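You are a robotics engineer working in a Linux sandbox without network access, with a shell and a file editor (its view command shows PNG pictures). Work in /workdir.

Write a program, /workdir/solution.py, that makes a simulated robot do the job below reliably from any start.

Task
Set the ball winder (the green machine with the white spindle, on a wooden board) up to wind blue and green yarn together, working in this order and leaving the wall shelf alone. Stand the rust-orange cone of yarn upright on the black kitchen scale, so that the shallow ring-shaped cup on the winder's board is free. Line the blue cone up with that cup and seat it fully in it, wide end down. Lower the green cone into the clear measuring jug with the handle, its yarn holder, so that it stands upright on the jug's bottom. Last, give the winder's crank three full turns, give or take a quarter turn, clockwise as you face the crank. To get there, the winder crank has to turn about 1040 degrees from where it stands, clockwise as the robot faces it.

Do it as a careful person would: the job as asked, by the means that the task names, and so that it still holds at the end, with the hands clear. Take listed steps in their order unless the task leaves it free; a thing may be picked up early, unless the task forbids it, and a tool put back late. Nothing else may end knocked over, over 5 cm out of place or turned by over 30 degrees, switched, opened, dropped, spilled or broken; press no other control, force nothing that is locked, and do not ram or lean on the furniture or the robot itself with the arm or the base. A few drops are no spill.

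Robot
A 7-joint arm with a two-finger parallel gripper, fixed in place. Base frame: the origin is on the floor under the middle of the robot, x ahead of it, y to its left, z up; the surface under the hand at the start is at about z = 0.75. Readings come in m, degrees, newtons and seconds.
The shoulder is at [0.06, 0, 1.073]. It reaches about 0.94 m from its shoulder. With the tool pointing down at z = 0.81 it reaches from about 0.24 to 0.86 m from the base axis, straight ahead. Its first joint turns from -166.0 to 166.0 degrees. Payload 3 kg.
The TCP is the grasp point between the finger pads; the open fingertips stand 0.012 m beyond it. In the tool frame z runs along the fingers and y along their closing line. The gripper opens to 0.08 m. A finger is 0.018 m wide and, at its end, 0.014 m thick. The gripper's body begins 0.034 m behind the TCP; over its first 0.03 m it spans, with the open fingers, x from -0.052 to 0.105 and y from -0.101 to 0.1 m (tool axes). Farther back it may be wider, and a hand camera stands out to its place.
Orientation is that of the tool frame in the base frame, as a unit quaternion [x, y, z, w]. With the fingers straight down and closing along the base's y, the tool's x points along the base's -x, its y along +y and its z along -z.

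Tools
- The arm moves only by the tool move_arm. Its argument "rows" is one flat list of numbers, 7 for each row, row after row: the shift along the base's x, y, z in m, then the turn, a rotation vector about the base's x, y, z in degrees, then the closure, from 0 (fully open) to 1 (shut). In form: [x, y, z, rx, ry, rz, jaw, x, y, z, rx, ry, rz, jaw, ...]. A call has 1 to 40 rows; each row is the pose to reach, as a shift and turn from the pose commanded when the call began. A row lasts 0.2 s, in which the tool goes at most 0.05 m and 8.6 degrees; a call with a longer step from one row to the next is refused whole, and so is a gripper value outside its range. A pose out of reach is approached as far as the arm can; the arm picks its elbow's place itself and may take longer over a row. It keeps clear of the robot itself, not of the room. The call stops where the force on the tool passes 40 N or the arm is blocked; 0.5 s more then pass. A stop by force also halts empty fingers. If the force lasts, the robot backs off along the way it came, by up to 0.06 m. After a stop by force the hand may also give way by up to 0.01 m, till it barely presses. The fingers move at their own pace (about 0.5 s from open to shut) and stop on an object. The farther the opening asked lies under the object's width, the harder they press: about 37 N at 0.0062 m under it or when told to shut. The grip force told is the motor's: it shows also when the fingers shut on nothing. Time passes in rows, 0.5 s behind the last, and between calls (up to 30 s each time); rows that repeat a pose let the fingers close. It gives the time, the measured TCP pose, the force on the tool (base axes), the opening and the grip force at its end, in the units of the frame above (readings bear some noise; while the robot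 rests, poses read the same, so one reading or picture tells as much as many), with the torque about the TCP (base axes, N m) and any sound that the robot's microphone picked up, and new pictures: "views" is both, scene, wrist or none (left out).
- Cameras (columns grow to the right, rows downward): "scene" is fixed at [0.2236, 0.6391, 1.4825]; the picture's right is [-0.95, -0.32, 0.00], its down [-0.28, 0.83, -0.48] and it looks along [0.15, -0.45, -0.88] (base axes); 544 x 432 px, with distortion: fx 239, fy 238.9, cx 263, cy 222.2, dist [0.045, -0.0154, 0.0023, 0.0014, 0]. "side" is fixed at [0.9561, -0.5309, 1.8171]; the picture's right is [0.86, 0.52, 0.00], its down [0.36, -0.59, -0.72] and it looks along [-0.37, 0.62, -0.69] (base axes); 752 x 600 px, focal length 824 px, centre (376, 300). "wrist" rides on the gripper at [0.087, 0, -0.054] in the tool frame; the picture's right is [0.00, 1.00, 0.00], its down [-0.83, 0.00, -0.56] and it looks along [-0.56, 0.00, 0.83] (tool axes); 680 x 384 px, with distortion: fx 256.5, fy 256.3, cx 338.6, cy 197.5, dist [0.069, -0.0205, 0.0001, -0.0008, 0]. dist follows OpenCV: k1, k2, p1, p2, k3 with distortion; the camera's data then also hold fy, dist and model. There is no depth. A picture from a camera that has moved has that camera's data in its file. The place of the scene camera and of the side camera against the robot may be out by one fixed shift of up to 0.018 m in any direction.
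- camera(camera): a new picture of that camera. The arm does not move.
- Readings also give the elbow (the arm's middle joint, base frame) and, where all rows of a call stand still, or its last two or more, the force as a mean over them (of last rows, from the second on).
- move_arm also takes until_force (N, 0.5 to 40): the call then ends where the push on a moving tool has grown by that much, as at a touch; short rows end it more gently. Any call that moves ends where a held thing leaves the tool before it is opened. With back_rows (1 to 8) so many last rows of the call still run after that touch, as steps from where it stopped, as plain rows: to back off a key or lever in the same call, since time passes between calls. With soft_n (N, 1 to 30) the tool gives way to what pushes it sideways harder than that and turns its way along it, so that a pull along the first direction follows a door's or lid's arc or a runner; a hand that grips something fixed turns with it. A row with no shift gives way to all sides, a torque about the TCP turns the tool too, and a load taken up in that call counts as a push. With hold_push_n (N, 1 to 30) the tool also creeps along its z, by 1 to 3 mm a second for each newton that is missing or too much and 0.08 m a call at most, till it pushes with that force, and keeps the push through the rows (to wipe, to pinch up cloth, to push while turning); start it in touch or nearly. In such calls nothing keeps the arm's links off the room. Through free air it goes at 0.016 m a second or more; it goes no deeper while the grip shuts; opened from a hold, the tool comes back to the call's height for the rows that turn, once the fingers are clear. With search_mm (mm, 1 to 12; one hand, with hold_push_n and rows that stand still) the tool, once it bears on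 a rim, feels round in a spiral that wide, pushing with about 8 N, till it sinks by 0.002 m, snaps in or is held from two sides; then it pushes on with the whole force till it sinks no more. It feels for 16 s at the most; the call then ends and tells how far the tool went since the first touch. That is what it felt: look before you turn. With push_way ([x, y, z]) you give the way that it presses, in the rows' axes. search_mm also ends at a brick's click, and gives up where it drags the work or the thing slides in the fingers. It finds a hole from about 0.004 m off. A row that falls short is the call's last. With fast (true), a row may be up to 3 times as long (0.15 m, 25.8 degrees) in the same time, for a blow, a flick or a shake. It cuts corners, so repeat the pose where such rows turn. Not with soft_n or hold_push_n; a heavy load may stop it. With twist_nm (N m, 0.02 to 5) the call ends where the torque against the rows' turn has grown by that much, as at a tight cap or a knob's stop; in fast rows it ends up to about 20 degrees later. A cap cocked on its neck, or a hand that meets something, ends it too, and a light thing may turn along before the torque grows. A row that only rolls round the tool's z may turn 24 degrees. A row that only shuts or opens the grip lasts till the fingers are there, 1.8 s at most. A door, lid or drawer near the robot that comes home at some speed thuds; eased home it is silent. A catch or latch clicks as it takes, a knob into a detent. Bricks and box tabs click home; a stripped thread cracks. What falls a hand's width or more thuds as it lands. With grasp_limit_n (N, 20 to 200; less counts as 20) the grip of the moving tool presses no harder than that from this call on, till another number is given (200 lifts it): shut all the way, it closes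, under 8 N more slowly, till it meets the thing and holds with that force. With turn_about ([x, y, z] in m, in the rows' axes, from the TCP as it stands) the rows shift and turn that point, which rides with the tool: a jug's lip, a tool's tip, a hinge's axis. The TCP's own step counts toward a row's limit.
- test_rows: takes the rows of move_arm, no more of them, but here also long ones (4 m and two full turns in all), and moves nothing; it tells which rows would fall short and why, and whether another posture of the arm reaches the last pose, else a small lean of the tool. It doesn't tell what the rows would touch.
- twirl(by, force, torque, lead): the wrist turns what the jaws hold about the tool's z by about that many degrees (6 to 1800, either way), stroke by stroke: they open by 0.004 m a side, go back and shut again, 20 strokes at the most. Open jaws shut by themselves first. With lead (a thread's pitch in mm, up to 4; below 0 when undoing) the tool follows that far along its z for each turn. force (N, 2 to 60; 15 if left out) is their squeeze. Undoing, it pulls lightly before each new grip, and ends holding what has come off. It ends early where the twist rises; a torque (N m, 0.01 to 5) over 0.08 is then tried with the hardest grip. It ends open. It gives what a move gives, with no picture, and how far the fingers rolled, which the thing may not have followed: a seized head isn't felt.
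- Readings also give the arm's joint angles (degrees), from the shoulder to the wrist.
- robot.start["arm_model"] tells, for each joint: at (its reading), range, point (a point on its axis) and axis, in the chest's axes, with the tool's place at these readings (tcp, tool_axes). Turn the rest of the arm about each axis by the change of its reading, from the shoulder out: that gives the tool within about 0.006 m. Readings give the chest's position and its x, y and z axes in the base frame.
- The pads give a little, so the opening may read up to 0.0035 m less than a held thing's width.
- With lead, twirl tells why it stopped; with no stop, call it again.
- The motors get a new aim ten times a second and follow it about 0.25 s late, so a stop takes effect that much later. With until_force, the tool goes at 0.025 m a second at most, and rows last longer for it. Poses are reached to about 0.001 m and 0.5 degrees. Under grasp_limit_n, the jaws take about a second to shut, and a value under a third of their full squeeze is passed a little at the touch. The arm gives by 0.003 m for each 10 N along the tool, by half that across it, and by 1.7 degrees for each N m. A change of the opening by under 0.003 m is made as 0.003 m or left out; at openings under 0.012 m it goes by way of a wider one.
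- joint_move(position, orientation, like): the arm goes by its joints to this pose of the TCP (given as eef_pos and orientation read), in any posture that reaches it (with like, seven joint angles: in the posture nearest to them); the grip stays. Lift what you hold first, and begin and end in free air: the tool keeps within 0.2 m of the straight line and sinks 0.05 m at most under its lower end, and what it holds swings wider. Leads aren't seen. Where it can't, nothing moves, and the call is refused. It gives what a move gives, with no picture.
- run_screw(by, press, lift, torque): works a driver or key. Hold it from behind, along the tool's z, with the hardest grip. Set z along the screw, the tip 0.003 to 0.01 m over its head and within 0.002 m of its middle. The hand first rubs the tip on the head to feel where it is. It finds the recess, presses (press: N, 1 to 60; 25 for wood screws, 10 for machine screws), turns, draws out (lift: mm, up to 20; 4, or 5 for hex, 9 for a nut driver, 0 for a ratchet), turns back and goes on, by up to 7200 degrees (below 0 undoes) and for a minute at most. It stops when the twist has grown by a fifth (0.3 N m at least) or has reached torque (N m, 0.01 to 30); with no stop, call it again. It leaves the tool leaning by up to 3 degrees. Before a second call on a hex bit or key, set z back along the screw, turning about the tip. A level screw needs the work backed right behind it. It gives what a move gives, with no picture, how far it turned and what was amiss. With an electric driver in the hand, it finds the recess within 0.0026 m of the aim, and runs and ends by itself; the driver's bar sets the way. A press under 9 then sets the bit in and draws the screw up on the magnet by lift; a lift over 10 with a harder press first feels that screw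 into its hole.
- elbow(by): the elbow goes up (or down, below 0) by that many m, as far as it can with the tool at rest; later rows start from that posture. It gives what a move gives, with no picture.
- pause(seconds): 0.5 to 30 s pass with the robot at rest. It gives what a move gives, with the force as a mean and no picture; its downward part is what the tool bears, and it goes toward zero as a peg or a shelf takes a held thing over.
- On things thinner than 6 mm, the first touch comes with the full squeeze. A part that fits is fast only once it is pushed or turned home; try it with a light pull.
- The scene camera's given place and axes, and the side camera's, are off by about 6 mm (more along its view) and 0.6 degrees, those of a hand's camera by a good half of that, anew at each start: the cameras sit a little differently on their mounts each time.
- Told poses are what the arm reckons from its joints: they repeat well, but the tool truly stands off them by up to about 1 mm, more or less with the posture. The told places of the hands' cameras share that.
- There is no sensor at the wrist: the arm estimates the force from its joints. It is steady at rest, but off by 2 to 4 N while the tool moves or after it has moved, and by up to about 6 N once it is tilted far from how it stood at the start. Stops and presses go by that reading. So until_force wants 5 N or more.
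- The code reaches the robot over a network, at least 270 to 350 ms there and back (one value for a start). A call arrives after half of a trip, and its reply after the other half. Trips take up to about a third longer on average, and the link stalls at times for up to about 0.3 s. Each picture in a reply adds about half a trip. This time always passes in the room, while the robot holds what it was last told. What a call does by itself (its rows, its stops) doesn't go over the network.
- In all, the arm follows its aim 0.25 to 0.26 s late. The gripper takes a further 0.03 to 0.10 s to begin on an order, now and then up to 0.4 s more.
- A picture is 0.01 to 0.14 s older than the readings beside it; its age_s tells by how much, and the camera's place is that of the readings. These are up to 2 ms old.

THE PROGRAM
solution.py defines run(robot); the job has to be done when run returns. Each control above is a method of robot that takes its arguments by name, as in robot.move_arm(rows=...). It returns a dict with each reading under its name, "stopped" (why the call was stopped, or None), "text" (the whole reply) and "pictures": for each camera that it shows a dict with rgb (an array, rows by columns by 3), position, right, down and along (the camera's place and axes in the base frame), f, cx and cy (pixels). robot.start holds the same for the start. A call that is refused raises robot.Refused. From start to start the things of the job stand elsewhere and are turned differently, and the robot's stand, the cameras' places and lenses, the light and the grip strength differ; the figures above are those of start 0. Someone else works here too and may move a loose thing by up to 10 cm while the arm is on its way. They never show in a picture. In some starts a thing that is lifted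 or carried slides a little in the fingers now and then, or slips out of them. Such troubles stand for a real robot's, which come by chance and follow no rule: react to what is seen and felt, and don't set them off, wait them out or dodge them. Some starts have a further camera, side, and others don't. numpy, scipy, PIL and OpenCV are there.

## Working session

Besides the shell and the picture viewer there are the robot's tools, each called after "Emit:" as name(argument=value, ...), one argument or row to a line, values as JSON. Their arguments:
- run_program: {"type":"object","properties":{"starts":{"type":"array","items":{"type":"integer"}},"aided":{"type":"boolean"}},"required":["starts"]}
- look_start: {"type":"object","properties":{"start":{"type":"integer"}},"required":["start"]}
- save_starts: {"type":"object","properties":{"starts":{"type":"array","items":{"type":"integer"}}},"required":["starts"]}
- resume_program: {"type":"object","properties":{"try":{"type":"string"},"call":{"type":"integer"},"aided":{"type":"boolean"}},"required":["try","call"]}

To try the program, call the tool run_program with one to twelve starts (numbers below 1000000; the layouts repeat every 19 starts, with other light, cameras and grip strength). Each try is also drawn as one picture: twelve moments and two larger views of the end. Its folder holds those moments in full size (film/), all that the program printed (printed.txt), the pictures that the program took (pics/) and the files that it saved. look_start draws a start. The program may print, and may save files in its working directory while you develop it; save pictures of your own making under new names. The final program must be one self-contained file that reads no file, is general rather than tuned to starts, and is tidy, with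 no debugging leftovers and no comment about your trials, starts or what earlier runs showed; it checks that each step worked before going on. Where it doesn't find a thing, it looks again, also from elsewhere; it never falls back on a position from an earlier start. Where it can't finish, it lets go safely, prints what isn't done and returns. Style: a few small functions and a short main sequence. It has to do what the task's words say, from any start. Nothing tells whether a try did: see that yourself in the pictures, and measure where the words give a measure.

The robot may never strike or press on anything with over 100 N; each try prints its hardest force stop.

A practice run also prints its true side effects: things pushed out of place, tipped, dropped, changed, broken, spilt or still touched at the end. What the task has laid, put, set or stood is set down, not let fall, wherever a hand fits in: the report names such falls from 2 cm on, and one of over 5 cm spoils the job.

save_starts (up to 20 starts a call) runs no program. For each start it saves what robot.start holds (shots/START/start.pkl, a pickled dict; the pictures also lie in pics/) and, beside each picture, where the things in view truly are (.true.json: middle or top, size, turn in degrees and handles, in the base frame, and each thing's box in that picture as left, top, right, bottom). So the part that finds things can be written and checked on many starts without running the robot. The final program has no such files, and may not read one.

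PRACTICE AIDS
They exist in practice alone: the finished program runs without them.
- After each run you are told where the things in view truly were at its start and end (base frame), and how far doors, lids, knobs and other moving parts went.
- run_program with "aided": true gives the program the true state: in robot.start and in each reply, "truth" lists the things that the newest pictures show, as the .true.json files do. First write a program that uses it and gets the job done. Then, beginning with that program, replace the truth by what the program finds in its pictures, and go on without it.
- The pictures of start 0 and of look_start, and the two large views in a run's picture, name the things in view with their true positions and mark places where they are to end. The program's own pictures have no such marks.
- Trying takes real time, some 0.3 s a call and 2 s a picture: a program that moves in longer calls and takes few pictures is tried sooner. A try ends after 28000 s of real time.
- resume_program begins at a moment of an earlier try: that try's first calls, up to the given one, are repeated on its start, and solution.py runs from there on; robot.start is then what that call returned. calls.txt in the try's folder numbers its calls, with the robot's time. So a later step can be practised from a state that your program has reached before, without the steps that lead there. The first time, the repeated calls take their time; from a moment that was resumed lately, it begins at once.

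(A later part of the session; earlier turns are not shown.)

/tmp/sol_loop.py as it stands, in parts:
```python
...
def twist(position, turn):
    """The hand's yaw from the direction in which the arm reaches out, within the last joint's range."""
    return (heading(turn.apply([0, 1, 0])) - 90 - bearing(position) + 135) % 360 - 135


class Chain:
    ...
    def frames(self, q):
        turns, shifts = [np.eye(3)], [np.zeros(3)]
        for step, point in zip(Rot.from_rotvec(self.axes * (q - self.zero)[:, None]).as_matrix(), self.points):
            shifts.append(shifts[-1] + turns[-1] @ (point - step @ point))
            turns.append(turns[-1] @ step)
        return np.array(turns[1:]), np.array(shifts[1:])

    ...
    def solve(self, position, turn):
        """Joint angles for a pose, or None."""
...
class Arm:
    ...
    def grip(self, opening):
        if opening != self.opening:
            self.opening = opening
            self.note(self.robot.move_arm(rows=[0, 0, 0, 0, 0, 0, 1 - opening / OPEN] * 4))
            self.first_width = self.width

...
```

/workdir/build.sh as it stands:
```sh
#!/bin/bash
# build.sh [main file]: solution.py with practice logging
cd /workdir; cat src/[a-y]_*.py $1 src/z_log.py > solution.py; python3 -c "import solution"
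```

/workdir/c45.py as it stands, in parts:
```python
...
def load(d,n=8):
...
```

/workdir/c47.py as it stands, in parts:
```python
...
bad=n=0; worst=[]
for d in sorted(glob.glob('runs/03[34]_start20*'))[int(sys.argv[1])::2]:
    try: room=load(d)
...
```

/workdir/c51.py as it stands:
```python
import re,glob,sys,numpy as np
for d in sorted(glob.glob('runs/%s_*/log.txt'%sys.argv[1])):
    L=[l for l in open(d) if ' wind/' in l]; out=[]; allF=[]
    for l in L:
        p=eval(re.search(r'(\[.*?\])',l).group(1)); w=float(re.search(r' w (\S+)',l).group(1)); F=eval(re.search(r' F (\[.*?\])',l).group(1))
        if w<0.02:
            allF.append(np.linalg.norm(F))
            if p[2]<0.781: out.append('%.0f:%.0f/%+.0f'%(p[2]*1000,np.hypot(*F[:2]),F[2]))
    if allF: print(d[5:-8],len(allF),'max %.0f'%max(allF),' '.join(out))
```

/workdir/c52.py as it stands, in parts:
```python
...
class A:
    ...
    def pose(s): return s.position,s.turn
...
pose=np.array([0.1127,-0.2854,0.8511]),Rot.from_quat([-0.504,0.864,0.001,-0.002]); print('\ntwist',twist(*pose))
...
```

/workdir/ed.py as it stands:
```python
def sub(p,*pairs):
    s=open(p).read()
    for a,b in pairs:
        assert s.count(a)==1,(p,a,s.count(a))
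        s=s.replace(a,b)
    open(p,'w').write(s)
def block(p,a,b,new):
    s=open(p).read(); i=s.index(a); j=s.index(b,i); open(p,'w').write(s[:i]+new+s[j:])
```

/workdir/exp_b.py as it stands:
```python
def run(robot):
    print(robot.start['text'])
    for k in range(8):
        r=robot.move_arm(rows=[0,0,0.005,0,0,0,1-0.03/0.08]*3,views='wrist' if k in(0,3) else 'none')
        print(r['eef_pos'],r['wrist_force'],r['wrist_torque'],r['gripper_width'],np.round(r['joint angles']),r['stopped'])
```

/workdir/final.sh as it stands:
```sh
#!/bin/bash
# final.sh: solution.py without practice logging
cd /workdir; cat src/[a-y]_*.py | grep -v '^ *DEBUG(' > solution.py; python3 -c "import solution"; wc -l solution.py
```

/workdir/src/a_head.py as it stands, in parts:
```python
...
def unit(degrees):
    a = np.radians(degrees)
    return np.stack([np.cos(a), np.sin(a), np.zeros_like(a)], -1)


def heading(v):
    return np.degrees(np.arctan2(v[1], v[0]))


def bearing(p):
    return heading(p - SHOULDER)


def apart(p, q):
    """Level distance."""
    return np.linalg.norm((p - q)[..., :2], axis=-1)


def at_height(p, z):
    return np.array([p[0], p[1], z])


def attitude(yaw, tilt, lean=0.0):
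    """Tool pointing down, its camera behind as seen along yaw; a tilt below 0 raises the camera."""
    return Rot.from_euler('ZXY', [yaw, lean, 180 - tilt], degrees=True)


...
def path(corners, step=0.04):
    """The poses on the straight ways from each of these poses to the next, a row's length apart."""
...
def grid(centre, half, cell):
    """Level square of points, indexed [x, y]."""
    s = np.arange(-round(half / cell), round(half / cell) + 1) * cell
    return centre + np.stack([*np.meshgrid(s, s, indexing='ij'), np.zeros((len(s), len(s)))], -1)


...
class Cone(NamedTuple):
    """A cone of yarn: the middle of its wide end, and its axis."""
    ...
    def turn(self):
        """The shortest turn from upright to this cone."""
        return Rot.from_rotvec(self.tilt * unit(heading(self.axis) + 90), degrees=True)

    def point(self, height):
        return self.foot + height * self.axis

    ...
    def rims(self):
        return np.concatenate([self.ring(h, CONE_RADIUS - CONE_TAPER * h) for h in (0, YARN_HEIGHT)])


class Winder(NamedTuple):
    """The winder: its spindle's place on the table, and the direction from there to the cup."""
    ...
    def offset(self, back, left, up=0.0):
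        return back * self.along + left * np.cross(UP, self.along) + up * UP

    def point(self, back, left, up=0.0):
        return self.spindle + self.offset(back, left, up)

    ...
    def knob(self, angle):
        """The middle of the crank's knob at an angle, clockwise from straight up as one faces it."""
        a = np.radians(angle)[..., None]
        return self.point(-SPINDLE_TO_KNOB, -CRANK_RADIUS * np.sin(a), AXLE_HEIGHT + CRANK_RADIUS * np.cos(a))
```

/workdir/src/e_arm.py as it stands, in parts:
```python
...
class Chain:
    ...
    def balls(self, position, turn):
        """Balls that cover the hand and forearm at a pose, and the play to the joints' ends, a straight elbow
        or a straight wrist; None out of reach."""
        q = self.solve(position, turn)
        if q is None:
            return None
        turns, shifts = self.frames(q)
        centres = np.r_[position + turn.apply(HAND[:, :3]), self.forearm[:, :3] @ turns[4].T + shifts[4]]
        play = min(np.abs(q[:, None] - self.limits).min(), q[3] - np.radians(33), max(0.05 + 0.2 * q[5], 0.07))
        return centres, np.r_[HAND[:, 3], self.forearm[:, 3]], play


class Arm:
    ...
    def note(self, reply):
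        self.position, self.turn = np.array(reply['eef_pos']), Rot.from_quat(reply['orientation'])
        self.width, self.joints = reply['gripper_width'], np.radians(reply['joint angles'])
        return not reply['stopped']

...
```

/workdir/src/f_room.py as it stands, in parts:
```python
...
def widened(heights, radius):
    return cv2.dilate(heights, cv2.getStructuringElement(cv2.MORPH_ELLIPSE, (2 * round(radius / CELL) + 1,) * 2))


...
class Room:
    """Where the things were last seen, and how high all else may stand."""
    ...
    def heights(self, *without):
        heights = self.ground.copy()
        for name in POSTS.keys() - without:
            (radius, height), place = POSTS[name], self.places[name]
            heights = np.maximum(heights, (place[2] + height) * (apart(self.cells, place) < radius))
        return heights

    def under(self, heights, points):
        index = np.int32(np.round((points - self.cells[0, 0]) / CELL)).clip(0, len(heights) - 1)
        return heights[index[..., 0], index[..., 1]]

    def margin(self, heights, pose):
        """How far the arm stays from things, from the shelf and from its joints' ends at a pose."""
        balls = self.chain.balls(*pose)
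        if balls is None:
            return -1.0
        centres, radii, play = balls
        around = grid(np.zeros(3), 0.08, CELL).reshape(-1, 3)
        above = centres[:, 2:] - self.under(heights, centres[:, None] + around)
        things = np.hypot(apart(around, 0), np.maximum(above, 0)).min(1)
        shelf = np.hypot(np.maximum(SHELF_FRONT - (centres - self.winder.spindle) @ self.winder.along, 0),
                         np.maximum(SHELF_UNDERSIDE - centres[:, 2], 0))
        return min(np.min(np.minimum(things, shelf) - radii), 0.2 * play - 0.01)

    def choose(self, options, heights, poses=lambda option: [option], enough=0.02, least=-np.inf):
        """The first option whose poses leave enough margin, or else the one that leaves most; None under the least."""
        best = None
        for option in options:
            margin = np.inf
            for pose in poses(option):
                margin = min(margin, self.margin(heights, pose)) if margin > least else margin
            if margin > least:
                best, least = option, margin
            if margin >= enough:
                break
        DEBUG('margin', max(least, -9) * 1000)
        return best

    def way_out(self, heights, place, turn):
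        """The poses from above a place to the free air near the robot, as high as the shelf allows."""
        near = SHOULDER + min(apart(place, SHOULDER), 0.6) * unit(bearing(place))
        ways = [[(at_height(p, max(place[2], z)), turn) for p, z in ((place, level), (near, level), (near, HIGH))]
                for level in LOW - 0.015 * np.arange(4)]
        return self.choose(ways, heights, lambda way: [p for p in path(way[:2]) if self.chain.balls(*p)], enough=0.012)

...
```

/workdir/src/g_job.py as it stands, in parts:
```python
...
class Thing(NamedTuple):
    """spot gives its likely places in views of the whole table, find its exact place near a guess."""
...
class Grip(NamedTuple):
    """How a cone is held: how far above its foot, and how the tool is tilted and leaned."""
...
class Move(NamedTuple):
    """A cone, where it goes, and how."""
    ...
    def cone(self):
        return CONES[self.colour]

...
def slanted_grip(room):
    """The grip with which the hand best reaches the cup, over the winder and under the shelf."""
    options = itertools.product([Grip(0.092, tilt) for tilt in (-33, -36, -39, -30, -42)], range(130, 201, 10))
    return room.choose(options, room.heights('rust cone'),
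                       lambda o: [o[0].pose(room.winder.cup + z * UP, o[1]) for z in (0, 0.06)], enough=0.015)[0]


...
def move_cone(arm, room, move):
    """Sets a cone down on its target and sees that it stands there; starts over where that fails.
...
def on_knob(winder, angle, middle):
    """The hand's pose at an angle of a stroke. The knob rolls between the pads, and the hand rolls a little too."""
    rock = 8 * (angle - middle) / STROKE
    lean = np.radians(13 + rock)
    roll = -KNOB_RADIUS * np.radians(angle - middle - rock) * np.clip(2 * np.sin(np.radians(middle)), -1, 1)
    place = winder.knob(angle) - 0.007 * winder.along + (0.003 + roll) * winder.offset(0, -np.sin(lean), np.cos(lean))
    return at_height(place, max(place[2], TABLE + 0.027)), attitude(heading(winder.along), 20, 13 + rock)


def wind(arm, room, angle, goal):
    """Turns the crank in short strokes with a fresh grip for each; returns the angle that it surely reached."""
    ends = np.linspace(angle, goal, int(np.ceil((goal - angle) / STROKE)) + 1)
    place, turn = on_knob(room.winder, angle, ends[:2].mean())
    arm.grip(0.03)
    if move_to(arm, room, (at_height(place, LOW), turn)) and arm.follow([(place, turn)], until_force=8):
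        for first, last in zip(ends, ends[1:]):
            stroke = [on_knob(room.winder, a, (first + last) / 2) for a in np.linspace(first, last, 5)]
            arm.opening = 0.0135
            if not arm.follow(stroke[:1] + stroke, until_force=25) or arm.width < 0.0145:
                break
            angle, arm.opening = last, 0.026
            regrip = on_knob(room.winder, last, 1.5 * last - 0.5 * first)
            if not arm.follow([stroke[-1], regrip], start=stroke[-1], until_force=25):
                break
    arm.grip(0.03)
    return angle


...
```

```bash
cd /workdir && cp -r src src_bak4 && python3 - <<'EOF'
from ed import *
import glob
f=glob.glob('src/f_room*')[0]; g=glob.glob('src/g_job*')[0]
sub(f,('''        return min(np.min(np.minimum(things, shelf) - radii), 0.2 * play - 0.01)
''','''        things, shelf = np.min(things - radii), np.min(shelf - radii)
        return min(things, shelf, 4 * shelf, 0.2 * play - 0.01)  # unlike things, the shelf is mapped with no slack
'''),
('''                best, least = option, margin
''','''                best, least = option, margin + 0.0005
'''),
('''        """The poses from above a place to the free air near the robot, as high as the shelf allows."""
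        near = SHOULDER + min(apart(place, SHOULDER), 0.6) * unit(bearing(place))
''','''        """The poses from above a place to the free air between robot and shelf, as high as the shelf allows."""
        out, shelf = unit(bearing(place)), (self.winder.spindle - SHOULDER) @ self.winder.along + SHELF_FRONT
        overhang = max(turn.apply(HAND[0, :3]) @ out, 0) + HAND[0, 3]
        near = SHOULDER + min(apart(place, SHOULDER), 0.6, shelf - overhang - 0.015) * out
'''))
sub(g,('''    place = winder.knob(angle) - 0.007 * winder.along + (0.003 + roll) * winder.offset(0, -np.sin(lean), np.cos(lean))
''','''    above = roll + (0.006 if abs(middle % 360 - 180) < STROKE else 0.003)  # near the table, by the very fingertips
    place = winder.knob(angle) - 0.007 * winder.along + above * winder.offset(0, -np.sin(lean), np.cos(lean))
'''),
('''                break
    arm.grip(0.03)
    return angle
''','''                break
        arm.grip(0.03)
        arm.go(arm.position + 0.03 * UP, until_force=25)
    return angle
'''))
EOF
./build.sh && grep -n "def wind" -A 20 solution.py
```

```text
1012:def wind(arm, room, angle, goal):
1013-    """Turns the crank in short strokes with a fresh grip for each; returns the angle that it surely reached."""
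1014-    ends = np.linspace(angle, goal, int(np.ceil((goal - angle) / STROKE)) + 1)
1015-    place, turn = on_knob(room.winder, angle, ends[:2].mean())
1016-    arm.grip(0.03)
1017-    if move_to(arm, room, (at_height(place, LOW), turn)) and arm.follow([(place, turn)], until_force=8):
1018-        for first, last in zip(ends, ends[1:]):
1019-            stroke = [on_knob(room.winder, a, (first + last) / 2) for a in np.linspace(first, last, 5)]
1020-            arm.opening = 0.0135
1021-            if not arm.follow(stroke[:1] + stroke, until_force=25) or arm.width < 0.0145:
1022-                break
1023-            angle, arm.opening = last, 0.026
1024-            regrip = on_knob(room.winder, last, 1.5 * last - 0.5 * first)
1025-            if not arm.follow([stroke[-1], regrip], start=stroke[-1], until_force=25):
1026-                break
1027-        arm.grip(0.03)
1028-        arm.go(arm.position + 0.03 * UP, until_force=25)
1029-    return angle
1030-
1031-
1032-def turn_crank(arm, room):
```

Emit:
run_program(
  starts=[30003,30002],
  aided=true,
)

```text
start 30003: the program ran to its end; ended at 391 s after 165 calls; force stops 0; side effects: none; picture: runs/051_start30003/film.png
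truly, at the start (base frame, m): cone of yarn middle [0.935, -0.08, 0.825], turned -90.0 degrees; kitchen scale pan top [0.758, 0.48, 0.768], turned -90.0 degrees; cone of yarn middle [0.417, 0.212, 0.809], turned 18.0 degrees; cone cup of the ball winder top [0.935, -0.08, 0.766], turned -90.0 degrees; cone of yarn middle [0.576, 0.181, 0.809], turned -54.0 degrees; dye jug top [0.484, 0.454, 0.754], turned 176.0 degrees; winder crank middle [0.676, -0.099, 0.83], turned to 40.0 degrees (shut 0.0, open 360.0); counter key middle [0.65, 0.032, 0.807], slid to -0.0 (shut 0.0, open 0.005); stirring stick middle [0.865, 0.047, 1.235], turned -90.0 degrees; number wheel middle [0.646, 0.054, 0.777], turned to -0.0 degrees (shut 0.0, open 360.0); row counter middle [0.65, 0.05, 0.775], turned -90.0 degrees; index card middle [0.665, 0.27, 0.75], turned -90.0 degrees
truly, at the end (base frame, m): cone of yarn middle [0.763, 0.491, 0.827], turned -104.0 degrees; kitchen scale pan top [0.758, 0.48, 0.768], turned -90.0 degrees; cone of yarn middle [0.938, -0.078, 0.825], turned 52.0 degrees; cone cup of the ball winder top [0.935, -0.08, 0.766], turned -90.0 degrees; cone of yarn middle [0.483, 0.455, 0.813], turned -76.0 degrees; dye jug top [0.484, 0.454, 0.754], turned 176.0 degrees; winder crank middle [0.676, -0.087, 0.836], turned to 1093.7 degrees (shut 0.0, open 360.0); winder spindle middle [0.785, -0.08, 0.838], turned to 5468.7 degrees (shut 0.0, open 360.0); counter key middle [0.65, 0.032, 0.807], slid to -0.0 (shut 0.0, open 0.005); lap loom middle [0.81, -0.31, 0.767], turned -90.0 degrees; row counter middle [0.65, 0.05, 0.775], turned -90.0 degrees; number wheel middle [0.646, 0.054, 0.777], turned to -0.0 degrees (shut 0.0, open 360.0); yellow weft row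 middle [0.822, -0.31, 0.781], slid to 0.06 (shut 0.0, open 0.09); stirring stick middle [0.865, 0.047, 1.235], turned -90.0 degrees; weaving comb middle [0.81, 0.06, 0.755], turned -90.0 degrees; tape measure middle [0.94, -0.1, 1.263], turned -90.0 degrees
truly, parts that move: winder crank turns from 0 (shut) to 360 (open) degrees: 40 at the start, 40 to 1093.7 on the way, 1093.7 at the end; counter key slides from 0 (shut) to 5 (open) mm: -0 at the start, -0 to -0 on the way, -0 at the end; number wheel turns from 0 (shut) to 360 (open) degrees: -0 at the start, -0 to -0 on the way, -0 at the end; kitchen scale tare button slides from 0 (shut) to 2 (open) mm: -0 at the start, -0 to -0 on the way, -0 at the end; winder spindle turns from 0 (shut) to 360 (open) degrees: 200 at the start, 200 to 5468.7 on the way, 5468.7 at the end; mister trigger turns from 0 (shut) to 20 (open) degrees: -0 at the start, -0 to -0 on the way, -0 at the end; yellow weft row slides from 0 (shut) to 90 (open) mm: 60 at the start, 60 to 60 on the way, 60 at the end; carder feed roller turns from 0 (shut) to 360 (open) degrees: 0 at the start, 0 to 0 on the way, 0 at the end
done: rust cone onto the scale
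done: blue cone into the cup
done: green cone into the jug
done: three turns of the crank
calls 165 pics 40 clock 390.1 cpu 33

start 30002: the program ran to its end; ended at 432 s after 194 calls; force stops 0; side effects: none; picture: runs/051_start30002/film.png
truly, at the start (base frame, m): cone of yarn middle [0.357, -0.824, 0.825], turned -135.0 degrees; kitchen scale pan top [0.628, -0.303, 0.768], turned -135.0 degrees; cone of yarn middle [0.091, -0.494, 0.809], turned -35.0 degrees; cone cup of the ball winder top [0.357, -0.824, 0.766], turned -135.0 degrees; cone of yarn middle [0.114, -0.285, 0.809], turned 128.0 degrees; dye jug top [0.365, -0.12, 0.754], turned 91.0 degrees; winder crank middle [0.161, -0.654, 0.83], turned to 40.0 degrees (shut 0.0, open 360.0); counter key middle [0.235, -0.543, 0.807], slid to -0.0 (shut 0.0, open 0.005); number wheel middle [0.248, -0.525, 0.777], turned to -0.0 degrees (shut 0.0, open 360.0); row counter middle [0.247, -0.53, 0.775], turned -135.0 degrees; stirring stick middle [0.398, -0.684, 1.235], turned -135.0 degrees; index card middle [0.414, -0.385, 0.75], turned -135.0 degrees; ink pad middle [0.523, -0.481, 0.758], turned -135.0 degrees; measuring jug middle [0.365, -0.106, 0.822], turned 91.0 degrees; winder spindle middle [0.251, -0.718, 0.838], turned to 200.0 degrees (shut 0.0, open 360.0); kitchen scale tare button middle [0.515, -0.268, 0.769], slid to -0.0 (shut 0.0, open 0.002)
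truly, at the end (base frame, m): cone of yarn middle [0.626, -0.303, 0.827], turned -105.0 degrees; kitchen scale pan top [0.628, -0.303, 0.768], turned -135.0 degrees; cone of yarn middle [0.356, -0.823, 0.825], turned 41.0 degrees; cone cup of the ball winder top [0.357, -0.824, 0.766], turned -135.0 degrees; cone of yarn middle [0.366, -0.119, 0.813], turned 146.0 degrees; winder crank middle [0.167, -0.647, 0.836], turned to 1098.2 degrees (shut 0.0, open 360.0); winder spindle middle [0.251, -0.718, 0.838], turned to 5491.2 degrees (shut 0.0, open 360.0); counter key middle [0.235, -0.543, 0.807], slid to -0.0 (shut 0.0, open 0.005); lap loom middle [0.106, -0.898, 0.767], turned -135.0 degrees; row counter middle [0.247, -0.53, 0.775], turned -135.0 degrees; number wheel middle [0.248, -0.525, 0.777], turned to -0.0 degrees (shut 0.0, open 360.0); yellow weft row middle [0.115, -0.907, 0.781], slid to 0.06 (shut 0.0, open 0.09); weaving comb middle [0.368, -0.636, 0.755], turned -135.0 degrees; stirring stick middle [0.398, -0.684, 1.235], turned -135.0 degrees; folded calico middle [-0.146, -0.958, 0.755], its own corners [[-0.125, -0.848, 0.753], [-0.254, -0.974, 0.754], [-0.251, -0.98, 0.759], [-0.125, -0.851, 0.759]], 54% lying open; rubber stamp middle [0.481, -0.608, 0.789], turned -135.0 degrees
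truly, parts that move: winder crank turns from 0 (shut) to 360 (open) degrees: 40 at the start, 40 to 1098.2 on the way, 1098.2 at the end; counter key slides from 0 (shut) to 5 (open) mm: -0 at the start, -0 to -0 on the way, -0 at the end; number wheel turns from 0 (shut) to 360 (open) degrees: -0 at the start, -0 to -0 on the way, -0 at the end; winder spindle turns from 0 (shut) to 360 (open) degrees: 200 at the start, 200 to 5491.2 on the way, 5491.2 at the end; kitchen scale tare button slides from 0 (shut) to 2 (open) mm: -0 at the start, -0 to -0 on the way, -0 at the end; carder feed roller turns from 0 (shut) to 360 (open) degrees: 0 at the start, 0 to 0 on the way, 0 at the end; mister trigger turns from 0 (shut) to 20 (open) degrees: -0 at the start, -0 to -0 on the way, -0 at the end; button box lid turns from 0 (shut) to 100 (open) degrees: -0 at the start, -0 to -0 on the way, -0 at the end
done: rust cone onto the scale
done: blue cone into the cup
done: green cone into the jug
done: three turns of the crank
calls 194 pics 45 clock 431.0 cpu 36
```

```bash
cd /workdir && python3 c51.py 051; python3 rs.py 051; cat > mkres.py <<'EOF'
# mkres.py run_dir colour: harness that resumes at a cone step with the room rebuilt from that try's pictures
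import base64,zlib,c45
from c45 import *
d,colour=sys.argv[1:3]; cams=[]
class Cam(Camera):
    def __init__(s): super().__init__(); cams.append(s)
c45.Camera=Cam
room=load(d); cam=cams[0]
st=pickle.load(open('shots/1/start.pkl','rb'))
D=dict(model=st['arm_model'],winder=[x.tolist() for x in room.winder],places={k:v.tolist() for k,v in room.places.items()},ground=room.ground.astype(np.float32))
steps={'rust':'rust_onto_scale','blue':'blue_into_cup','green':'green_into_jug'}
open('exp_res.py','w').write(f'''
def run(robot):
    import pickle,base64,zlib
    d=pickle.loads(zlib.decompress(base64.b64decode({base64.b64encode(zlib.compress(pickle.dumps(D)))!r})))
    robot.start=dict(robot.start,arm_model=d['model'])
    arm=Arm(robot); room=Room.__new__(Room); room.chain=arm.chain; room.winder=Winder(*map(np.array,d['winder']))
    room.places={{k:np.array(v) for k,v in d['places'].items()}}; room.cells=grid(at_height(SHOULDER,TABLE),1.05,CELL); room.ground=np.float64(d['ground']).round(4)
    if '{colour}'=='green': room.places['blue cone']=room.places['cup']
    room.places['{colour} cone']=at_height(arm.position,TABLE); arm.opening=arm.width
    arm.camera.mount=np.array({cam.mount.tolist()}); arm.camera.cast=np.array({cam.cast.tolist()})
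    try: {steps[colour]}(arm,room); print('done')
    except Unfinished as e: print('FAILED',e)
''')
EOF
python3 mkres.py runs/041_start30002 rust && ./build.sh exp_res.py; grep -n "class Camera" -A 12 solution.py
```

```text
051_start30002 24 max 8 774:5/-1 774:6/-3 775:6/+0 778:2/+0
051_start30003 24 max 14 774:8/-6 773:14/-3 780:6/-3 776:11/+3 778:5/+1
== 051_start30002 calls 194 pics 45 clock 431.0 cpu 36 | winds 0 picks 3
   pan 0.44 0.77 | jug 0.32 0.34 | margin 4.5 4.5 | lean 0.2 0.2 | down 0.868/0.0517 0.862/0.0525 | cup 0.62 0.71 | knob 0.59 0.85
== 051_start30003 calls 165 pics 40 clock 390.1 cpu 33 | winds 0 picks 3
   pan 0.42 0.64 | jug 0.19 0.37 | margin 2.08 2.17 | lean 0.69 0.71 | down 0.869/0.0516 0.858/0.0535 1.035/0.0514 | cup 0.56 0.7 | knob 0.61 0.71
148:class Camera:
149-    """How the wrist camera differs from its data: a shift and turn on its mount, and a colour cast."""
150-
151-    def __init__(self):
152-        self.mount, self.cast = np.zeros(6), np.zeros(2)
153-
154-    def balance(self, views):
155-        """Takes the colour cast from the tablecloth."""
156-        self.cast = np.median(np.concatenate([v.chroma[v.clothlike] for v in views]), 0) - COLOURS['cloth']
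157-
158-    def calibrate(self, views):
159-        """Fits the mount so that the views agree on the pattern of the tablecloth."""
160-        sift, matcher, pairs = cv2.SIFT_create(contrastThreshold=0.02), cv2.BFMatcher(crossCheck=True), []
```

Emit:
resume_program(
  try="041_start30002",
  call=90,
  aided=true,
)

```text
start 30002: the program ran to its end; ended at 323 s after 44 calls; force stops 0; side effects: none; picture: runs/052_start30002/film.png
truly, at the start (base frame, m): cone of yarn middle [0.357, -0.824, 0.825], turned -135.0 degrees; kitchen scale pan top [0.628, -0.303, 0.768], turned -135.0 degrees; cone of yarn middle [0.091, -0.494, 0.809], turned -35.0 degrees; cone cup of the ball winder top [0.357, -0.824, 0.766], turned -135.0 degrees; cone of yarn middle [0.114, -0.285, 0.809], turned 128.0 degrees; dye jug top [0.365, -0.12, 0.754], turned 91.0 degrees; winder crank middle [0.161, -0.654, 0.83], turned to 40.0 degrees (shut 0.0, open 360.0); counter key middle [0.235, -0.543, 0.807], slid to -0.0 (shut 0.0, open 0.005); number wheel middle [0.248, -0.525, 0.777], turned to -0.0 degrees (shut 0.0, open 360.0); row counter middle [0.247, -0.53, 0.775], turned -135.0 degrees; stirring stick middle [0.398, -0.684, 1.235], turned -135.0 degrees; index card middle [0.414, -0.385, 0.75], turned -135.0 degrees; ink pad middle [0.523, -0.481, 0.758], turned -135.0 degrees; measuring jug middle [0.365, -0.106, 0.822], turned 91.0 degrees; winder spindle middle [0.251, -0.718, 0.838], turned to 200.0 degrees (shut 0.0, open 360.0); kitchen scale tare button middle [0.515, -0.268, 0.769], slid to -0.0 (shut 0.0, open 0.002)
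truly, at the end (base frame, m): cone of yarn middle [0.627, -0.3, 0.827], turned -79.0 degrees; kitchen scale pan top [0.628, -0.303, 0.768], turned -135.0 degrees; cone of yarn middle [0.091, -0.494, 0.809], turned -35.0 degrees; cone cup of the ball winder top [0.357, -0.824, 0.766], turned -135.0 degrees; cone of yarn middle [0.114, -0.285, 0.809], turned 128.0 degrees; dye jug top [0.365, -0.12, 0.754], turned 91.0 degrees; winder crank middle [0.161, -0.654, 0.83], turned to 40.0 degrees (shut 0.0, open 360.0); kitchen scale tare button middle [0.515, -0.268, 0.769], slid to -0.0 (shut 0.0, open 0.002); kitchen scale middle [0.615, -0.29, 0.759], turned -135.0 degrees; measuring jug middle [0.365, -0.106, 0.822], turned 91.0 degrees; hanging batten middle [0.689, 0.018, 0.756], turned -135.0 degrees; wire drum brush middle [0.647, 0.067, 0.761], turned -135.0 degrees; sponge middle [0.467, 0.014, 0.766]; carder feed roller middle [0.885, -0.089, 0.816], turned to 0.0 degrees (shut 0.0, open 360.0); lock of wool middle [0.58, 0.099, 0.76], turned -135.0 degrees; mister trigger middle [0.876, -0.368, 0.926], turned to -0.0 degrees (shut 0.0, open 20.0)
truly, parts that move: winder crank turns from 0 (shut) to 360 (open) degrees: 40 at the start, 40 to 40 on the way, 40 at the end; counter key slides from 0 (shut) to 5 (open) mm: -0 at the start, -0 to -0 on the way, -0 at the end; number wheel turns from 0 (shut) to 360 (open) degrees: -0 at the start, -0 to -0 on the way, -0 at the end; winder spindle turns from 0 (shut) to 360 (open) degrees: 200 at the start, 200 to 200 on the way, 200 at the end; kitchen scale tare button slides from 0 (shut) to 2 (open) mm: -0 at the start, -0 to -0 on the way, -0 at the end; mister trigger turns from 0 (shut) to 20 (open) degrees: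 -0 at the start, -0 to -0 on the way, -0 at the end; button box lid turns from 0 (shut) to 100 (open) degrees: -0 at the start, -0 to -0 on the way, -0 at the end; yellow weft row slides from 0 (shut) to 90 (open) mm: 60 at the start, 60 to 60 on the way, 60 at the end
the rust cone had fallen over
done
calls 44 pics 13 clock 322.4 cpu 9
```

```bash
cd /workdir && ./final.sh && cat > c53.py <<'EOF'
# kinematic fuzz of whole recoveries: every pose on the way is checked against shelf and map
from c45 import *
import os,inspect,io,contextlib
part=int(sys.argv[1]); N=int(sys.argv[2]); rng=np.random.default_rng(part+int(sys.argv[3]) if len(sys.argv)>3 else part)
st=pickle.load(open('shots/1/start.pkl','rb'))
class Fake:
    class Refused(Exception): pass
    def __init__(s,room,cone,name):
        s.room,s.cone,s.name=room,cone,name; s.ch=room.chain; s.w=0.08; s.rel=None; s.worst={}; s.notes=[]
        p=at_height(SHOULDER+0.5*unit(bearing(cone.foot)),HIGH); s.p,s.t=p,attitude(bearing(p)+150,-33); s.q=s.ch.solve(s.p,s.t)
        s.start={**st,**s.reply()}; s.H=room.heights(name,'jug' if name=='green cone' else name)
    def reply(s,stop=None): return {'eef_pos':s.p,'orientation':s.t.as_quat(),'gripper_width':s.w,'joint angles':np.degrees(s.q),'stopped':stop}
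    def check(s,q,p,t):
        turns,shifts=s.ch.frames(q); r=s.room
        c=np.r_[p+t.apply(HAND[:,:3]),s.ch.forearm[:,:3]@turns[4].T+shifts[4]]; rad=np.r_[HAND[:,3],s.ch.forearm[:,3]]
        shelf=(np.hypot(np.maximum(SHELF_FRONT-(c-r.winder.spindle)@r.winder.along,0),np.maximum(np.abs(c[:,2]-1.215)-0.015,0))-rad).min()
        around=grid(np.zeros(3),0.08,0.01).reshape(-1,3); above=c[:,2:]-r.under(s.H,c[:,None]+around)
        things=(np.hypot(apart(around,0),np.maximum(above,0)).min(1)-rad).min()
        for k,v in(('shelf',shelf),('things',things)):
            if v<s.worst.get(k,(9,))[0]:
                who=[f.function for f in inspect.stack(0)[2:9] if f.function not in('follow','go')][:3]
                s.worst[k]=(round(v,3),'/'.join(who),p.round(2).tolist())
    def move_arm(s,rows,**k):
        p0,t0=s.p,s.t
        for r in np.reshape(rows,(-1,7)):
            p,t=p0+r[:3],Rot.from_rotvec(r[3:6],degrees=True)*t0; q=s.ch.solve(p,t)
            if q is None: s.notes.append('short:'+inspect.stack(0)[2].function); return s.reply('short')
            if s.rel and k.get('until_force'):
                low=Cone(p+t.apply(s.rel[0]),t.apply(s.rel[1])); floor=s.room.places[s.target][2] if apart(low.foot,s.room.places[s.target])<0.03 else TABLE
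                if low.rims()[:,2].min()<floor:
                    s.p=p+(floor-low.rims()[:,2].min())*UP; s.t=t; s.cone=Cone(s.p+t.apply(s.rel[0]),low.axis); return s.reply('touch')
            s.p,s.t,s.q=p,t,q; s.check(q,p,t)
            if s.rel: s.cone=Cone(p+t.apply(s.rel[0]),t.apply(s.rel[1]))
            if r[6]==1 and not s.rel: s.rel=(t.inv().apply(s.cone.foot-p),t.inv().apply(s.cone.axis)); s.w=0.054
            if r[6]<1:
                s.w=0.08*(1-r[6])
                if s.rel:
                    s.rel=None; c=s.cone
                    s.cone=Cone(c.foot) if c.tilt<20 else lying(c.foot,heading(c.axis))
                    s.notes.append('stood' if c.tilt<20 else 'laid%.0f'%c.tilt)
        return s.reply()
    def joint_move(s,position,orientation,like):
        p,t=np.array(position),Rot.from_quat(orientation); q=s.ch.solve(p,t)
        if q is None: q=np.radians(like)
        for x in np.linspace(s.q,q,8): s.check(x,*s.ch.pose(x))
        s.p,s.t,s.q=p,t,q; return s.reply()
def lying(foot,h): return Cone(at_height(foot,TABLE+0.0358),unit(h)*np.cos(0.1)-np.sin(0.1)*UP)
class V:
    def hide(s,x): pass
Arm.look=lambda s:V(); S.find_standing=lambda *a,**k:True
ok=n=0
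for d in sorted(glob.glob('runs/03[34]_start20*'))[part::2]:
    f='rooms/'+d[-4:]+'.pkl'; os.makedirs('rooms',exist_ok=True)
    if not os.path.exists(f): pickle.dump(load(d),open(f,'wb'))
    room=pickle.load(open(f,'rb')); g=slanted_grip(room); base=dict(room.places)
    for k in range(N):
        colour=('rust','blue','green')[k%3]; name=colour+' cone'; room.places=dict(base); tn={'rust':'scale','blue':'cup','green':'jug'}[colour]
        if colour=='green': room.places['blue cone']=base['cup']
        a=base['cup'] if colour=='rust' else base[name]; H=room.heights(name); Hw=widened(H,0.025)
        for _ in range(3000):
            c=lying(a+rng.uniform()*(base[tn]-a)+rng.normal(0,0.06,3),rng.uniform(0,360))
            if room.under(Hw,np.array([c.point(h) for h in(0,0.05,0.1)])).max()<=TABLE+0.011 and 0.27<apart(c.foot,SHOULDER)<0.9: break
        else: continue
        R=Fake(room,c,name); R.target=tn; room.places[name]=at_height(c.foot,TABLE); arm=Arm(R)
        S.CONES[colour]=Thing(name,lambda v:[R.cone.foot],lambda v,g:R.cone)
        T=Thing(tn,lambda v:[base[tn]],lambda v,g:base[tn])
        m=Move(colour,T,0.02,g) if colour!='green' else Move('green',T,0.014,Grip(0.101,0),0,0.055,TABLE+JUG_HEIGHT-0.045)
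        try:
            with contextlib.redirect_stdout(io.StringIO()): move_cone(arm,room,m)
            res='ok'
        except Unfinished: res='FAIL'
        n+=1; ok+=res=='ok'
        if res!='ok' or R.worst['shelf'][0]<0 or R.worst['things'][0]<-0.013 or len(R.notes)>3:
            print(d[-4:],colour,c.foot[:2].round(3),'h%.0f'%heading(c.axis),res,R.notes[:6],[(k,v) for k,v in R.worst.items() if v[0]<(0 if k=='shelf' else -0.013)],flush=True)
print('cases',n,'ok',ok)
EOF
(timeout 560 python3 c53.py 0 3 > f0.txt 2>&1 &) ; timeout 560 python3 c53.py 1 3 > f1.txt 2>&1; sleep 5; cut -c1-260 f0.txt f1.txt
```

```text
1064 solution.py
2001 rust [0.714 0.415] h-67 FAIL ['short:move_to', 'short:move_to', 'short:move_to', 'short:move_to', 'short:move_to', 'short:move_to'] []
Traceback (most recent call last):
  File "/workdir/c53.py", line 54, in <module>
    if not os.path.exists(f): pickle.dump(load(d),open(f,'wb'))
                                          ~~~~^^^
  File "/workdir/c45.py", line 19, in load
    room=Room(Chain(st),views,winder,{**places,'cup':winder.cup,'rust cone':places['scale']})
  File "/workdir/solution.py", line 596, in __init__
    self.ground[apart(self.cells, places[name]) < radius] = TABLE + height
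                ~~~~~^^^^^^^^^^^^^^^^^^^^^^^^^^
  File "/workdir/solution.py", line 52, in apart
    return np.linalg.norm((p - q)[..., :2], axis=-1)
                           ~~^~~
TypeError: unsupported operand type(s) for -: 'float' and 'NoneType'
```

```bash
cd /workdir && python3 - <<'EOF'
s=open('c53.py').read()
s=s.replace("    if not os.path.exists(f): pickle.dump(load(d),open(f,'wb'))\n","    if not os.path.exists(f): continue\n")
s=s.replace("s.notes.append('short:'+inspect.stack(0)[2].function)","s.notes.append('short:'+inspect.stack(0)[2].function+str(p.round(2))+'r%.2f tw%.0f'%(apart(p,SHOULDER),twist(p,t))+str(t.as_euler('ZXY',degrees=True)[1:].round()))")
s=s.replace("R.notes[:6]","R.notes[:4]")
open('c53.py','w').write(s)
EOF
cat > c54.py <<'EOF'
from c45 import *
import os
for d in sorted(glob.glob('runs/03[34]_start20*'))[int(sys.argv[1])::2]:
    f='rooms/'+d[-4:]+'.pkl'
    if os.path.exists(f) and os.path.getsize(f)>0: continue
    if os.path.exists(f): os.remove(f)
    try: r=load(d)
    except Exception as e: print(d,'fail'); continue
    pickle.dump(r,open(f,'wb'))
EOF
(python3 c54.py 0 &); python3 c54.py 1; sleep 10; ls rooms; cat f0.txt f1.txt | head -3; ps aux | grep c53 | head -3
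```

```text
2001.pkl
2002.pkl
2003.pkl
2004.pkl
2005.pkl
2006.pkl
2007.pkl
2008.pkl
2009.pkl
2010.pkl
2011.pkl
2012.pkl
2013.pkl
2014.pkl
2015.pkl
2016.pkl
2017.pkl
2018.pkl
2019.pkl
2001 rust [0.714 0.415] h-67 FAIL ['short:move_to', 'short:move_to', 'short:move_to', 'short:move_to', 'short:move_to', 'short:move_to'] []
Traceback (most recent call last):
  File "/workdir/c53.py", line 54, in <module>
agent     9664  0.0  0.0   4320  2616 ?        S    12:23   0:00 grep c53
```

```bash
cd /workdir && (timeout 1500 python3 c53.py 0 6 > f0.txt 2>&1 &) ; timeout 570 python3 c53.py 1 6 > f1.txt 2>&1; sleep 5; cut -c1-330 f0.txt f1.txt
```

```text
2001 rust [0.714 0.415] h-67 FAIL ['short:move_to[0.59 0.26 0.91]r0.59 tw-93[  0. 156.]', 'short:move_to[0.59 0.26 0.91]r0.59 tw-93[  0. 156.]', 'short:move_to[0.59 0.26 0.91]r0.59 tw-93[  0. 156.]', 'short:move_to[0.59 0.26 0.91]r0.59 tw-93[  0. 156.]'] []
2001 rust [0.741 0.186] h129 ok ['stood', 'stood'] [('shelf', (np.float64(-0.003), 'withdraw/move_to/look_down', [0.51, 0.2, 1.04]))]
2003 blue [0.376 0.389] h115 ok ['stood', 'stood', 'short:withdraw[0.61 0.44 0.92]r0.71 tw190[   0. -150.]', 'short:withdraw[0.61 0.44 0.92]r0.71 tw190[   0. -150.]'] []
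2003 rust [0.397 0.773] h-73 ok ['stood', 'stood'] [('shelf', (np.float64(-0.001), 'carry/put_aside/move_cone', [0.41, 0.72, 0.91]))]
2003 blue [0.527 0.269] h-36 FAIL ['laid25', 'short:carry[0.49 0.08 0.83]r0.44 tw220[  -0. -149.]', 'laid96', 'short:carry[0.49 0.08 0.83]r0.44 tw220[  -0. -149.]'] []
2003 green [0.179 0.455] h-148 ok ['laid92', 'laid96', 'laid25', 'stood'] []
2005 blue [ 0.453 -0.104] h62 ok ['stood', 'stood', 'short:withdraw[ 0.77 -0.24  0.94]r0.75 tw190[   0. -147.]', 'short:withdraw[ 0.77 -0.24  0.94]r0.75 tw190[   0. -147.]'] []
2005 blue [ 0.487 -0.23 ] h136 ok ['stood', 'stood', 'short:withdraw[ 0.77 -0.24  0.94]r0.75 tw190[   0. -147.]', 'short:withdraw[ 0.77 -0.24  0.94]r0.75 tw190[   0. -147.]'] []
2007 blue [ 0.375 -0.143] h-55 FAIL ['short:carry[ 0.41 -0.22  0.87]r0.42 tw224[ -0. 164.]', 'laid96', 'short:withdraw[ 0.42 -0.22  1.04]r0.42 tw218[ -0. 164.]', 'short:withdraw[ 0.42 -0.22  1.04]r0.42 tw218[ -0. 164.]'] []
2009 rust [ 0.565 -0.537] h-71 ok ['laid100', 'stood', 'stood'] [('shelf', (np.float64(-0.001), 'carry/put_aside/move_cone', [0.4, -0.55, 0.91]))]
2013 blue [0.572 0.136] h45 ok ['laid96', 'laid25', 'laid96', 'stood'] []
2013 green [0.348 0.447] h-35 ok ['laid96', 'short:carry[0.42 0.25 0.91]r0.44 tw201[-10. 174.]', 'short:go[0.42 0.25 0.8 ]r0.44 tw194[-10. 174.]', 'laid96'] []
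2015 green [ 0.201 -0.328] h40 ok ['laid96', 'laid25', 'stood', 'stood'] []
2017 blue [0.604 0.356] h36 ok ['laid96', 'stood', 'stood', 'short:withdraw[0.73 0.33 0.94]r0.75 tw190[   0. -147.]'] []
2004 blue [0.623 0.118] h-75 FAIL ['short:carry[0.66 0.06 0.91]r0.60 tw223[ -0. 164.]', 'laid96', 'short:withdraw[0.66 0.05 0.97]r0.60 tw216[ -0. 164.]', 'short:withdraw[0.66 0.05 0.97]r0.60 tw216[ -0. 164.]'] []
2004 rust [0.607 0.429] h103 ok ['laid96', 'laid25', 'laid96', 'laid96'] []
2004 blue [0.7   0.056] h-96 ok ['laid29', 'laid25', 'laid96', 'stood'] []
2004 green [0.395 0.174] h27 ok ['laid25', 'laid96', 'stood', 'stood'] []
2006 green [ 0.383 -0.266] h-14 ok ['laid25', 'laid96', 'stood', 'stood'] []
2008 rust [0.795 0.084] h-3 ok ['laid96', 'laid96', 'laid21', 'short:carry[ 0.72 -0.15  0.91]r0.67 tw-31[   0. -139.]'] []
2008 blue [ 0.468 -0.196] h-161 ok ['stood', 'stood', 'short:withdraw[ 0.72 -0.26  0.92]r0.71 tw190[  -0. -150.]', 'short:withdraw[ 0.72 -0.26  0.92]r0.71 tw190[  -0. -150.]'] []
2008 green [ 0.464 -0.082] h151 ok ['laid96', 'laid96', 'stood', 'stood'] []
2008 rust [0.781 0.077] h-59 ok ['stood', 'stood'] [('shelf', (np.float64(-0.001), 'carry/put_aside/move_cone', [0.82, 0.0, 0.91]))]
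2008 blue [ 0.327 -0.339] h-74 ok ['stood', 'stood', 'short:withdraw[ 0.72 -0.26  0.92]r0.71 tw190[   0. -150.]', 'short:withdraw[ 0.72 -0.26  0.92]r0.71 tw190[   0. -150.]'] []
2008 green [ 0.477 -0.051] h-75 ok ['short:carry[ 0.48 -0.13  0.91]r0.44 tw216[ -0. 174.]', 'laid96', 'stood', 'stood'] []
2010 green [0.406 0.274] h-24 FAIL ['laid25'] []
2012 rust [0.419 0.717] h94 ok ['laid96', 'laid96', 'stood', 'stood'] []
2012 green [0.312 0.572] h-174 ok ['laid96', 'laid25', 'stood', 'stood'] []
2014 blue [0.472 0.212] h-30 ok ['short:carry[0.54 0.15 0.92]r0.50 tw204[-10. 174.]', 'short:go[0.54 0.16 0.81]r0.50 tw197[-10. 174.]', 'laid96', 'stood'] []
2016 blue [0.499 0.178] h106 ok ['laid25', 'laid96', 'stood', 'stood'] []
2016 green [0.528 0.306] h169 ok ['laid84', 'laid96', 'stood', 'stood'] []
2018 rust [0.457 0.667] h-65 FAIL ['laid25', 'laid96', 'short:carry[0.62 0.09 0.82]r0.57 tw-133[  0. 154.]', 'laid96'] [('things', (np.float64(-0.014), 'carry/put_aside/move_cone', [0.62, 0.09, 0.82]))]
2018 green [0.155 0.307] h136 ok ['laid24', 'laid96', 'stood', 'stood'] []
cases 54 ok 51
```

```bash
cd /workdir && pkill -f c53.py; tail -3 f0.txt | cut -c1-200; python3 - <<'EOF'
from ed import *
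import glob
e=glob.glob('src/e_arm*')[0]
sub(e,('''        q = self.solve(position, turn)
        if q is None:
            return None
        turns, shifts = self.frames(q)
        centres''','''        q = self.solve(position, turn)
        if q is None or not -115 < twist(position, turn) < 205:
            return None
        turns, shifts = self.frames(q)
        centres'''))
s=open('c53.py').read()
s=s.replace("class Fake:",'''def track(ch,q,position,turn):
    q=q.copy(); lim=ch.limits.copy(); lim[3,1]-=0.14; W=np.array([1,1,0.5,1,1,1,1])
    for it in range(80):
        turns,shifts=ch.frames(q); tcp,tool=turns[6]@ch.tcp+shifts[6],turns[6]@ch.tool
        error=np.r_[position-tcp,0.2*Rot.from_matrix(turn.as_matrix()@tool.T).as_rotvec()]
        if np.linalg.norm(error)<1e-3 and it>1: return q
        axes,points=np.einsum('nij,nj->ni',turns,ch.axes),np.einsum('nij,nj->ni',turns,ch.points)
        J=np.c_[np.cross(axes,tcp-points-shifts),0.2*axes]; w=W.copy()
        for _ in range(3):
            A=J*w[:,None]; step=w*np.linalg.solve(A@A.T+1e-5*np.eye(7),A@error); bad=((q+step)>lim[:,1])&(q>lim[:,1]-1e-3)|((q+step)<lim[:,0])&(q<lim[:,0]+1e-3)
            if not bad.any(): break
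            w[bad]=0
        q=np.clip(q+step*min(1,0.2/max(np.abs(step).max(),1e-9)),*lim.T)
    return q if np.linalg.norm(error)<5e-3 else None
class Fake:''')
s=s.replace("t0; q=s.ch.solve(p,t)\n","t0; q=s.ch.solve(p,t)\n            if q is None or np.abs(q-s.q).max()>0.8: q=track(s.ch,s.q,p,t)\n")
s=s.replace("c.tilt<20","c.tilt<30").replace("round(v,3)","round(float(v),3)").replace("or len(R.notes)>3","or len(R.notes)>4 or any('short' in x for x in R.notes)")
open('c53.py','w').write(s)
EOF
./final.sh; (timeout 1500 python3 c53.py 0 6 > f0.txt 2>&1 &) ; timeout 570 python3 c53.py 1 6 > f1.txt 2>&1; sleep 5; cut -c1-300 f0.txt f1.txt
```

```text
2017 blue [0.604 0.356] h36 ok ['laid96', 'stood', 'stood', 'short:withdraw[0.73 0.33 0.94]r0.75 tw190[   0. -147.]'] []
2019 rust [0.616 0.605] h100 FAIL ['laid96', 'laid96', 'laid96', 'laid96'] []
2019 blue [0.517 0.212] h-178 ok ['laid96', 'stood', 'stood', 'short:withdraw[0.73 0.33 0.94]r0.74 tw190[   0. -147.]'] []
1064 solution.py
2001 rust [0.741 0.186] h129 ok ['stood', 'stood'] [('shelf', (-0.003, 'withdraw/move_to/look_down', [0.51, 0.2, 1.04]))]
2003 rust [0.397 0.773] h-73 ok ['stood', 'stood'] [('shelf', (-0.001, 'carry/put_aside/move_cone', [0.41, 0.72, 0.91]))]
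2003 green [0.179 0.455] h-148 FAIL ['laid92', 'laid96', 'short:put_aside[0.25 0.44 0.87]r0.48 tw-29[ -9. 168.]', 'laid90'] []
2007 blue [ 0.375 -0.143] h-55 ok ['short:carry[ 0.41 -0.22  0.87]r0.41 tw-87[ -0. 164.]', 'laid96', 'stood', 'stood'] [('things', (-0.02, 'swing/move_to/look_down', [0.46, -0.06, 0.78]))]
2007 blue [ 0.475 -0.233] h-125 FAIL ['short:put_aside[ 0.42 -0.36  0.87]r0.51 tw-60[  0. 161.]', 'laid96', 'short:withdraw[ 0.42 -0.36  0.91]r0.51 tw-60[  0. 154.]', 'short:withdraw[ 0.42 -0.36  0.91]r0.51 tw-60[  0. 154.]'] []
2009 rust [ 0.565 -0.537] h-71 ok ['laid100', 'stood', 'stood'] [('shelf', (-0.001, 'carry/put_aside/move_cone', [0.4, -0.55, 0.91]))]
2013 green [0.348 0.447] h-35 ok ['laid96', 'short:carry[0.42 0.24 0.91]r0.43 tw-90[-10. 174.]', 'short:go[0.42 0.24 0.84]r0.43 tw-97[-10. 174.]', 'laid96'] [('things', (-0.014, 'swing/move_to/look_down', [0.23, 0.23, 0.88]))]
2004 blue [0.623 0.118] h-75 ok ['short:carry[0.66 0.06 0.92]r0.61 tw-103[ -0. 164.]', 'laid96', 'laid96', 'short:carry[0.63 0.07 0.92]r0.57 tw-102[-10. 164.]'] [('things', (-0.024, 'let_go/put_aside/move_cone', [0.63, 0.07, 0.81]))]
2008 rust [0.781 0.077] h-59 ok ['stood', 'stood'] [('shelf', (-0.001, 'carry/put_aside/move_cone', [0.82, 0.0, 0.91]))]
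2008 green [ 0.477 -0.051] h-75 ok ['short:carry[ 0.46 -0.12  0.91]r0.42 tw-90[ -0. 174.]', 'laid96', 'stood', 'stood'] []
2014 blue [0.472 0.212] h-30 ok ['short:carry[0.53 0.15 0.92]r0.49 tw-97[-10. 174.]', 'laid96', 'stood', 'stood'] []
2016 green [0.528 0.306] h169 FAIL ['laid84', 'laid96', 'short:put_aside[0.48 0.22 0.87]r0.47 tw-29[ -9. 168.]', 'laid89'] []
cases 54 ok 53
```

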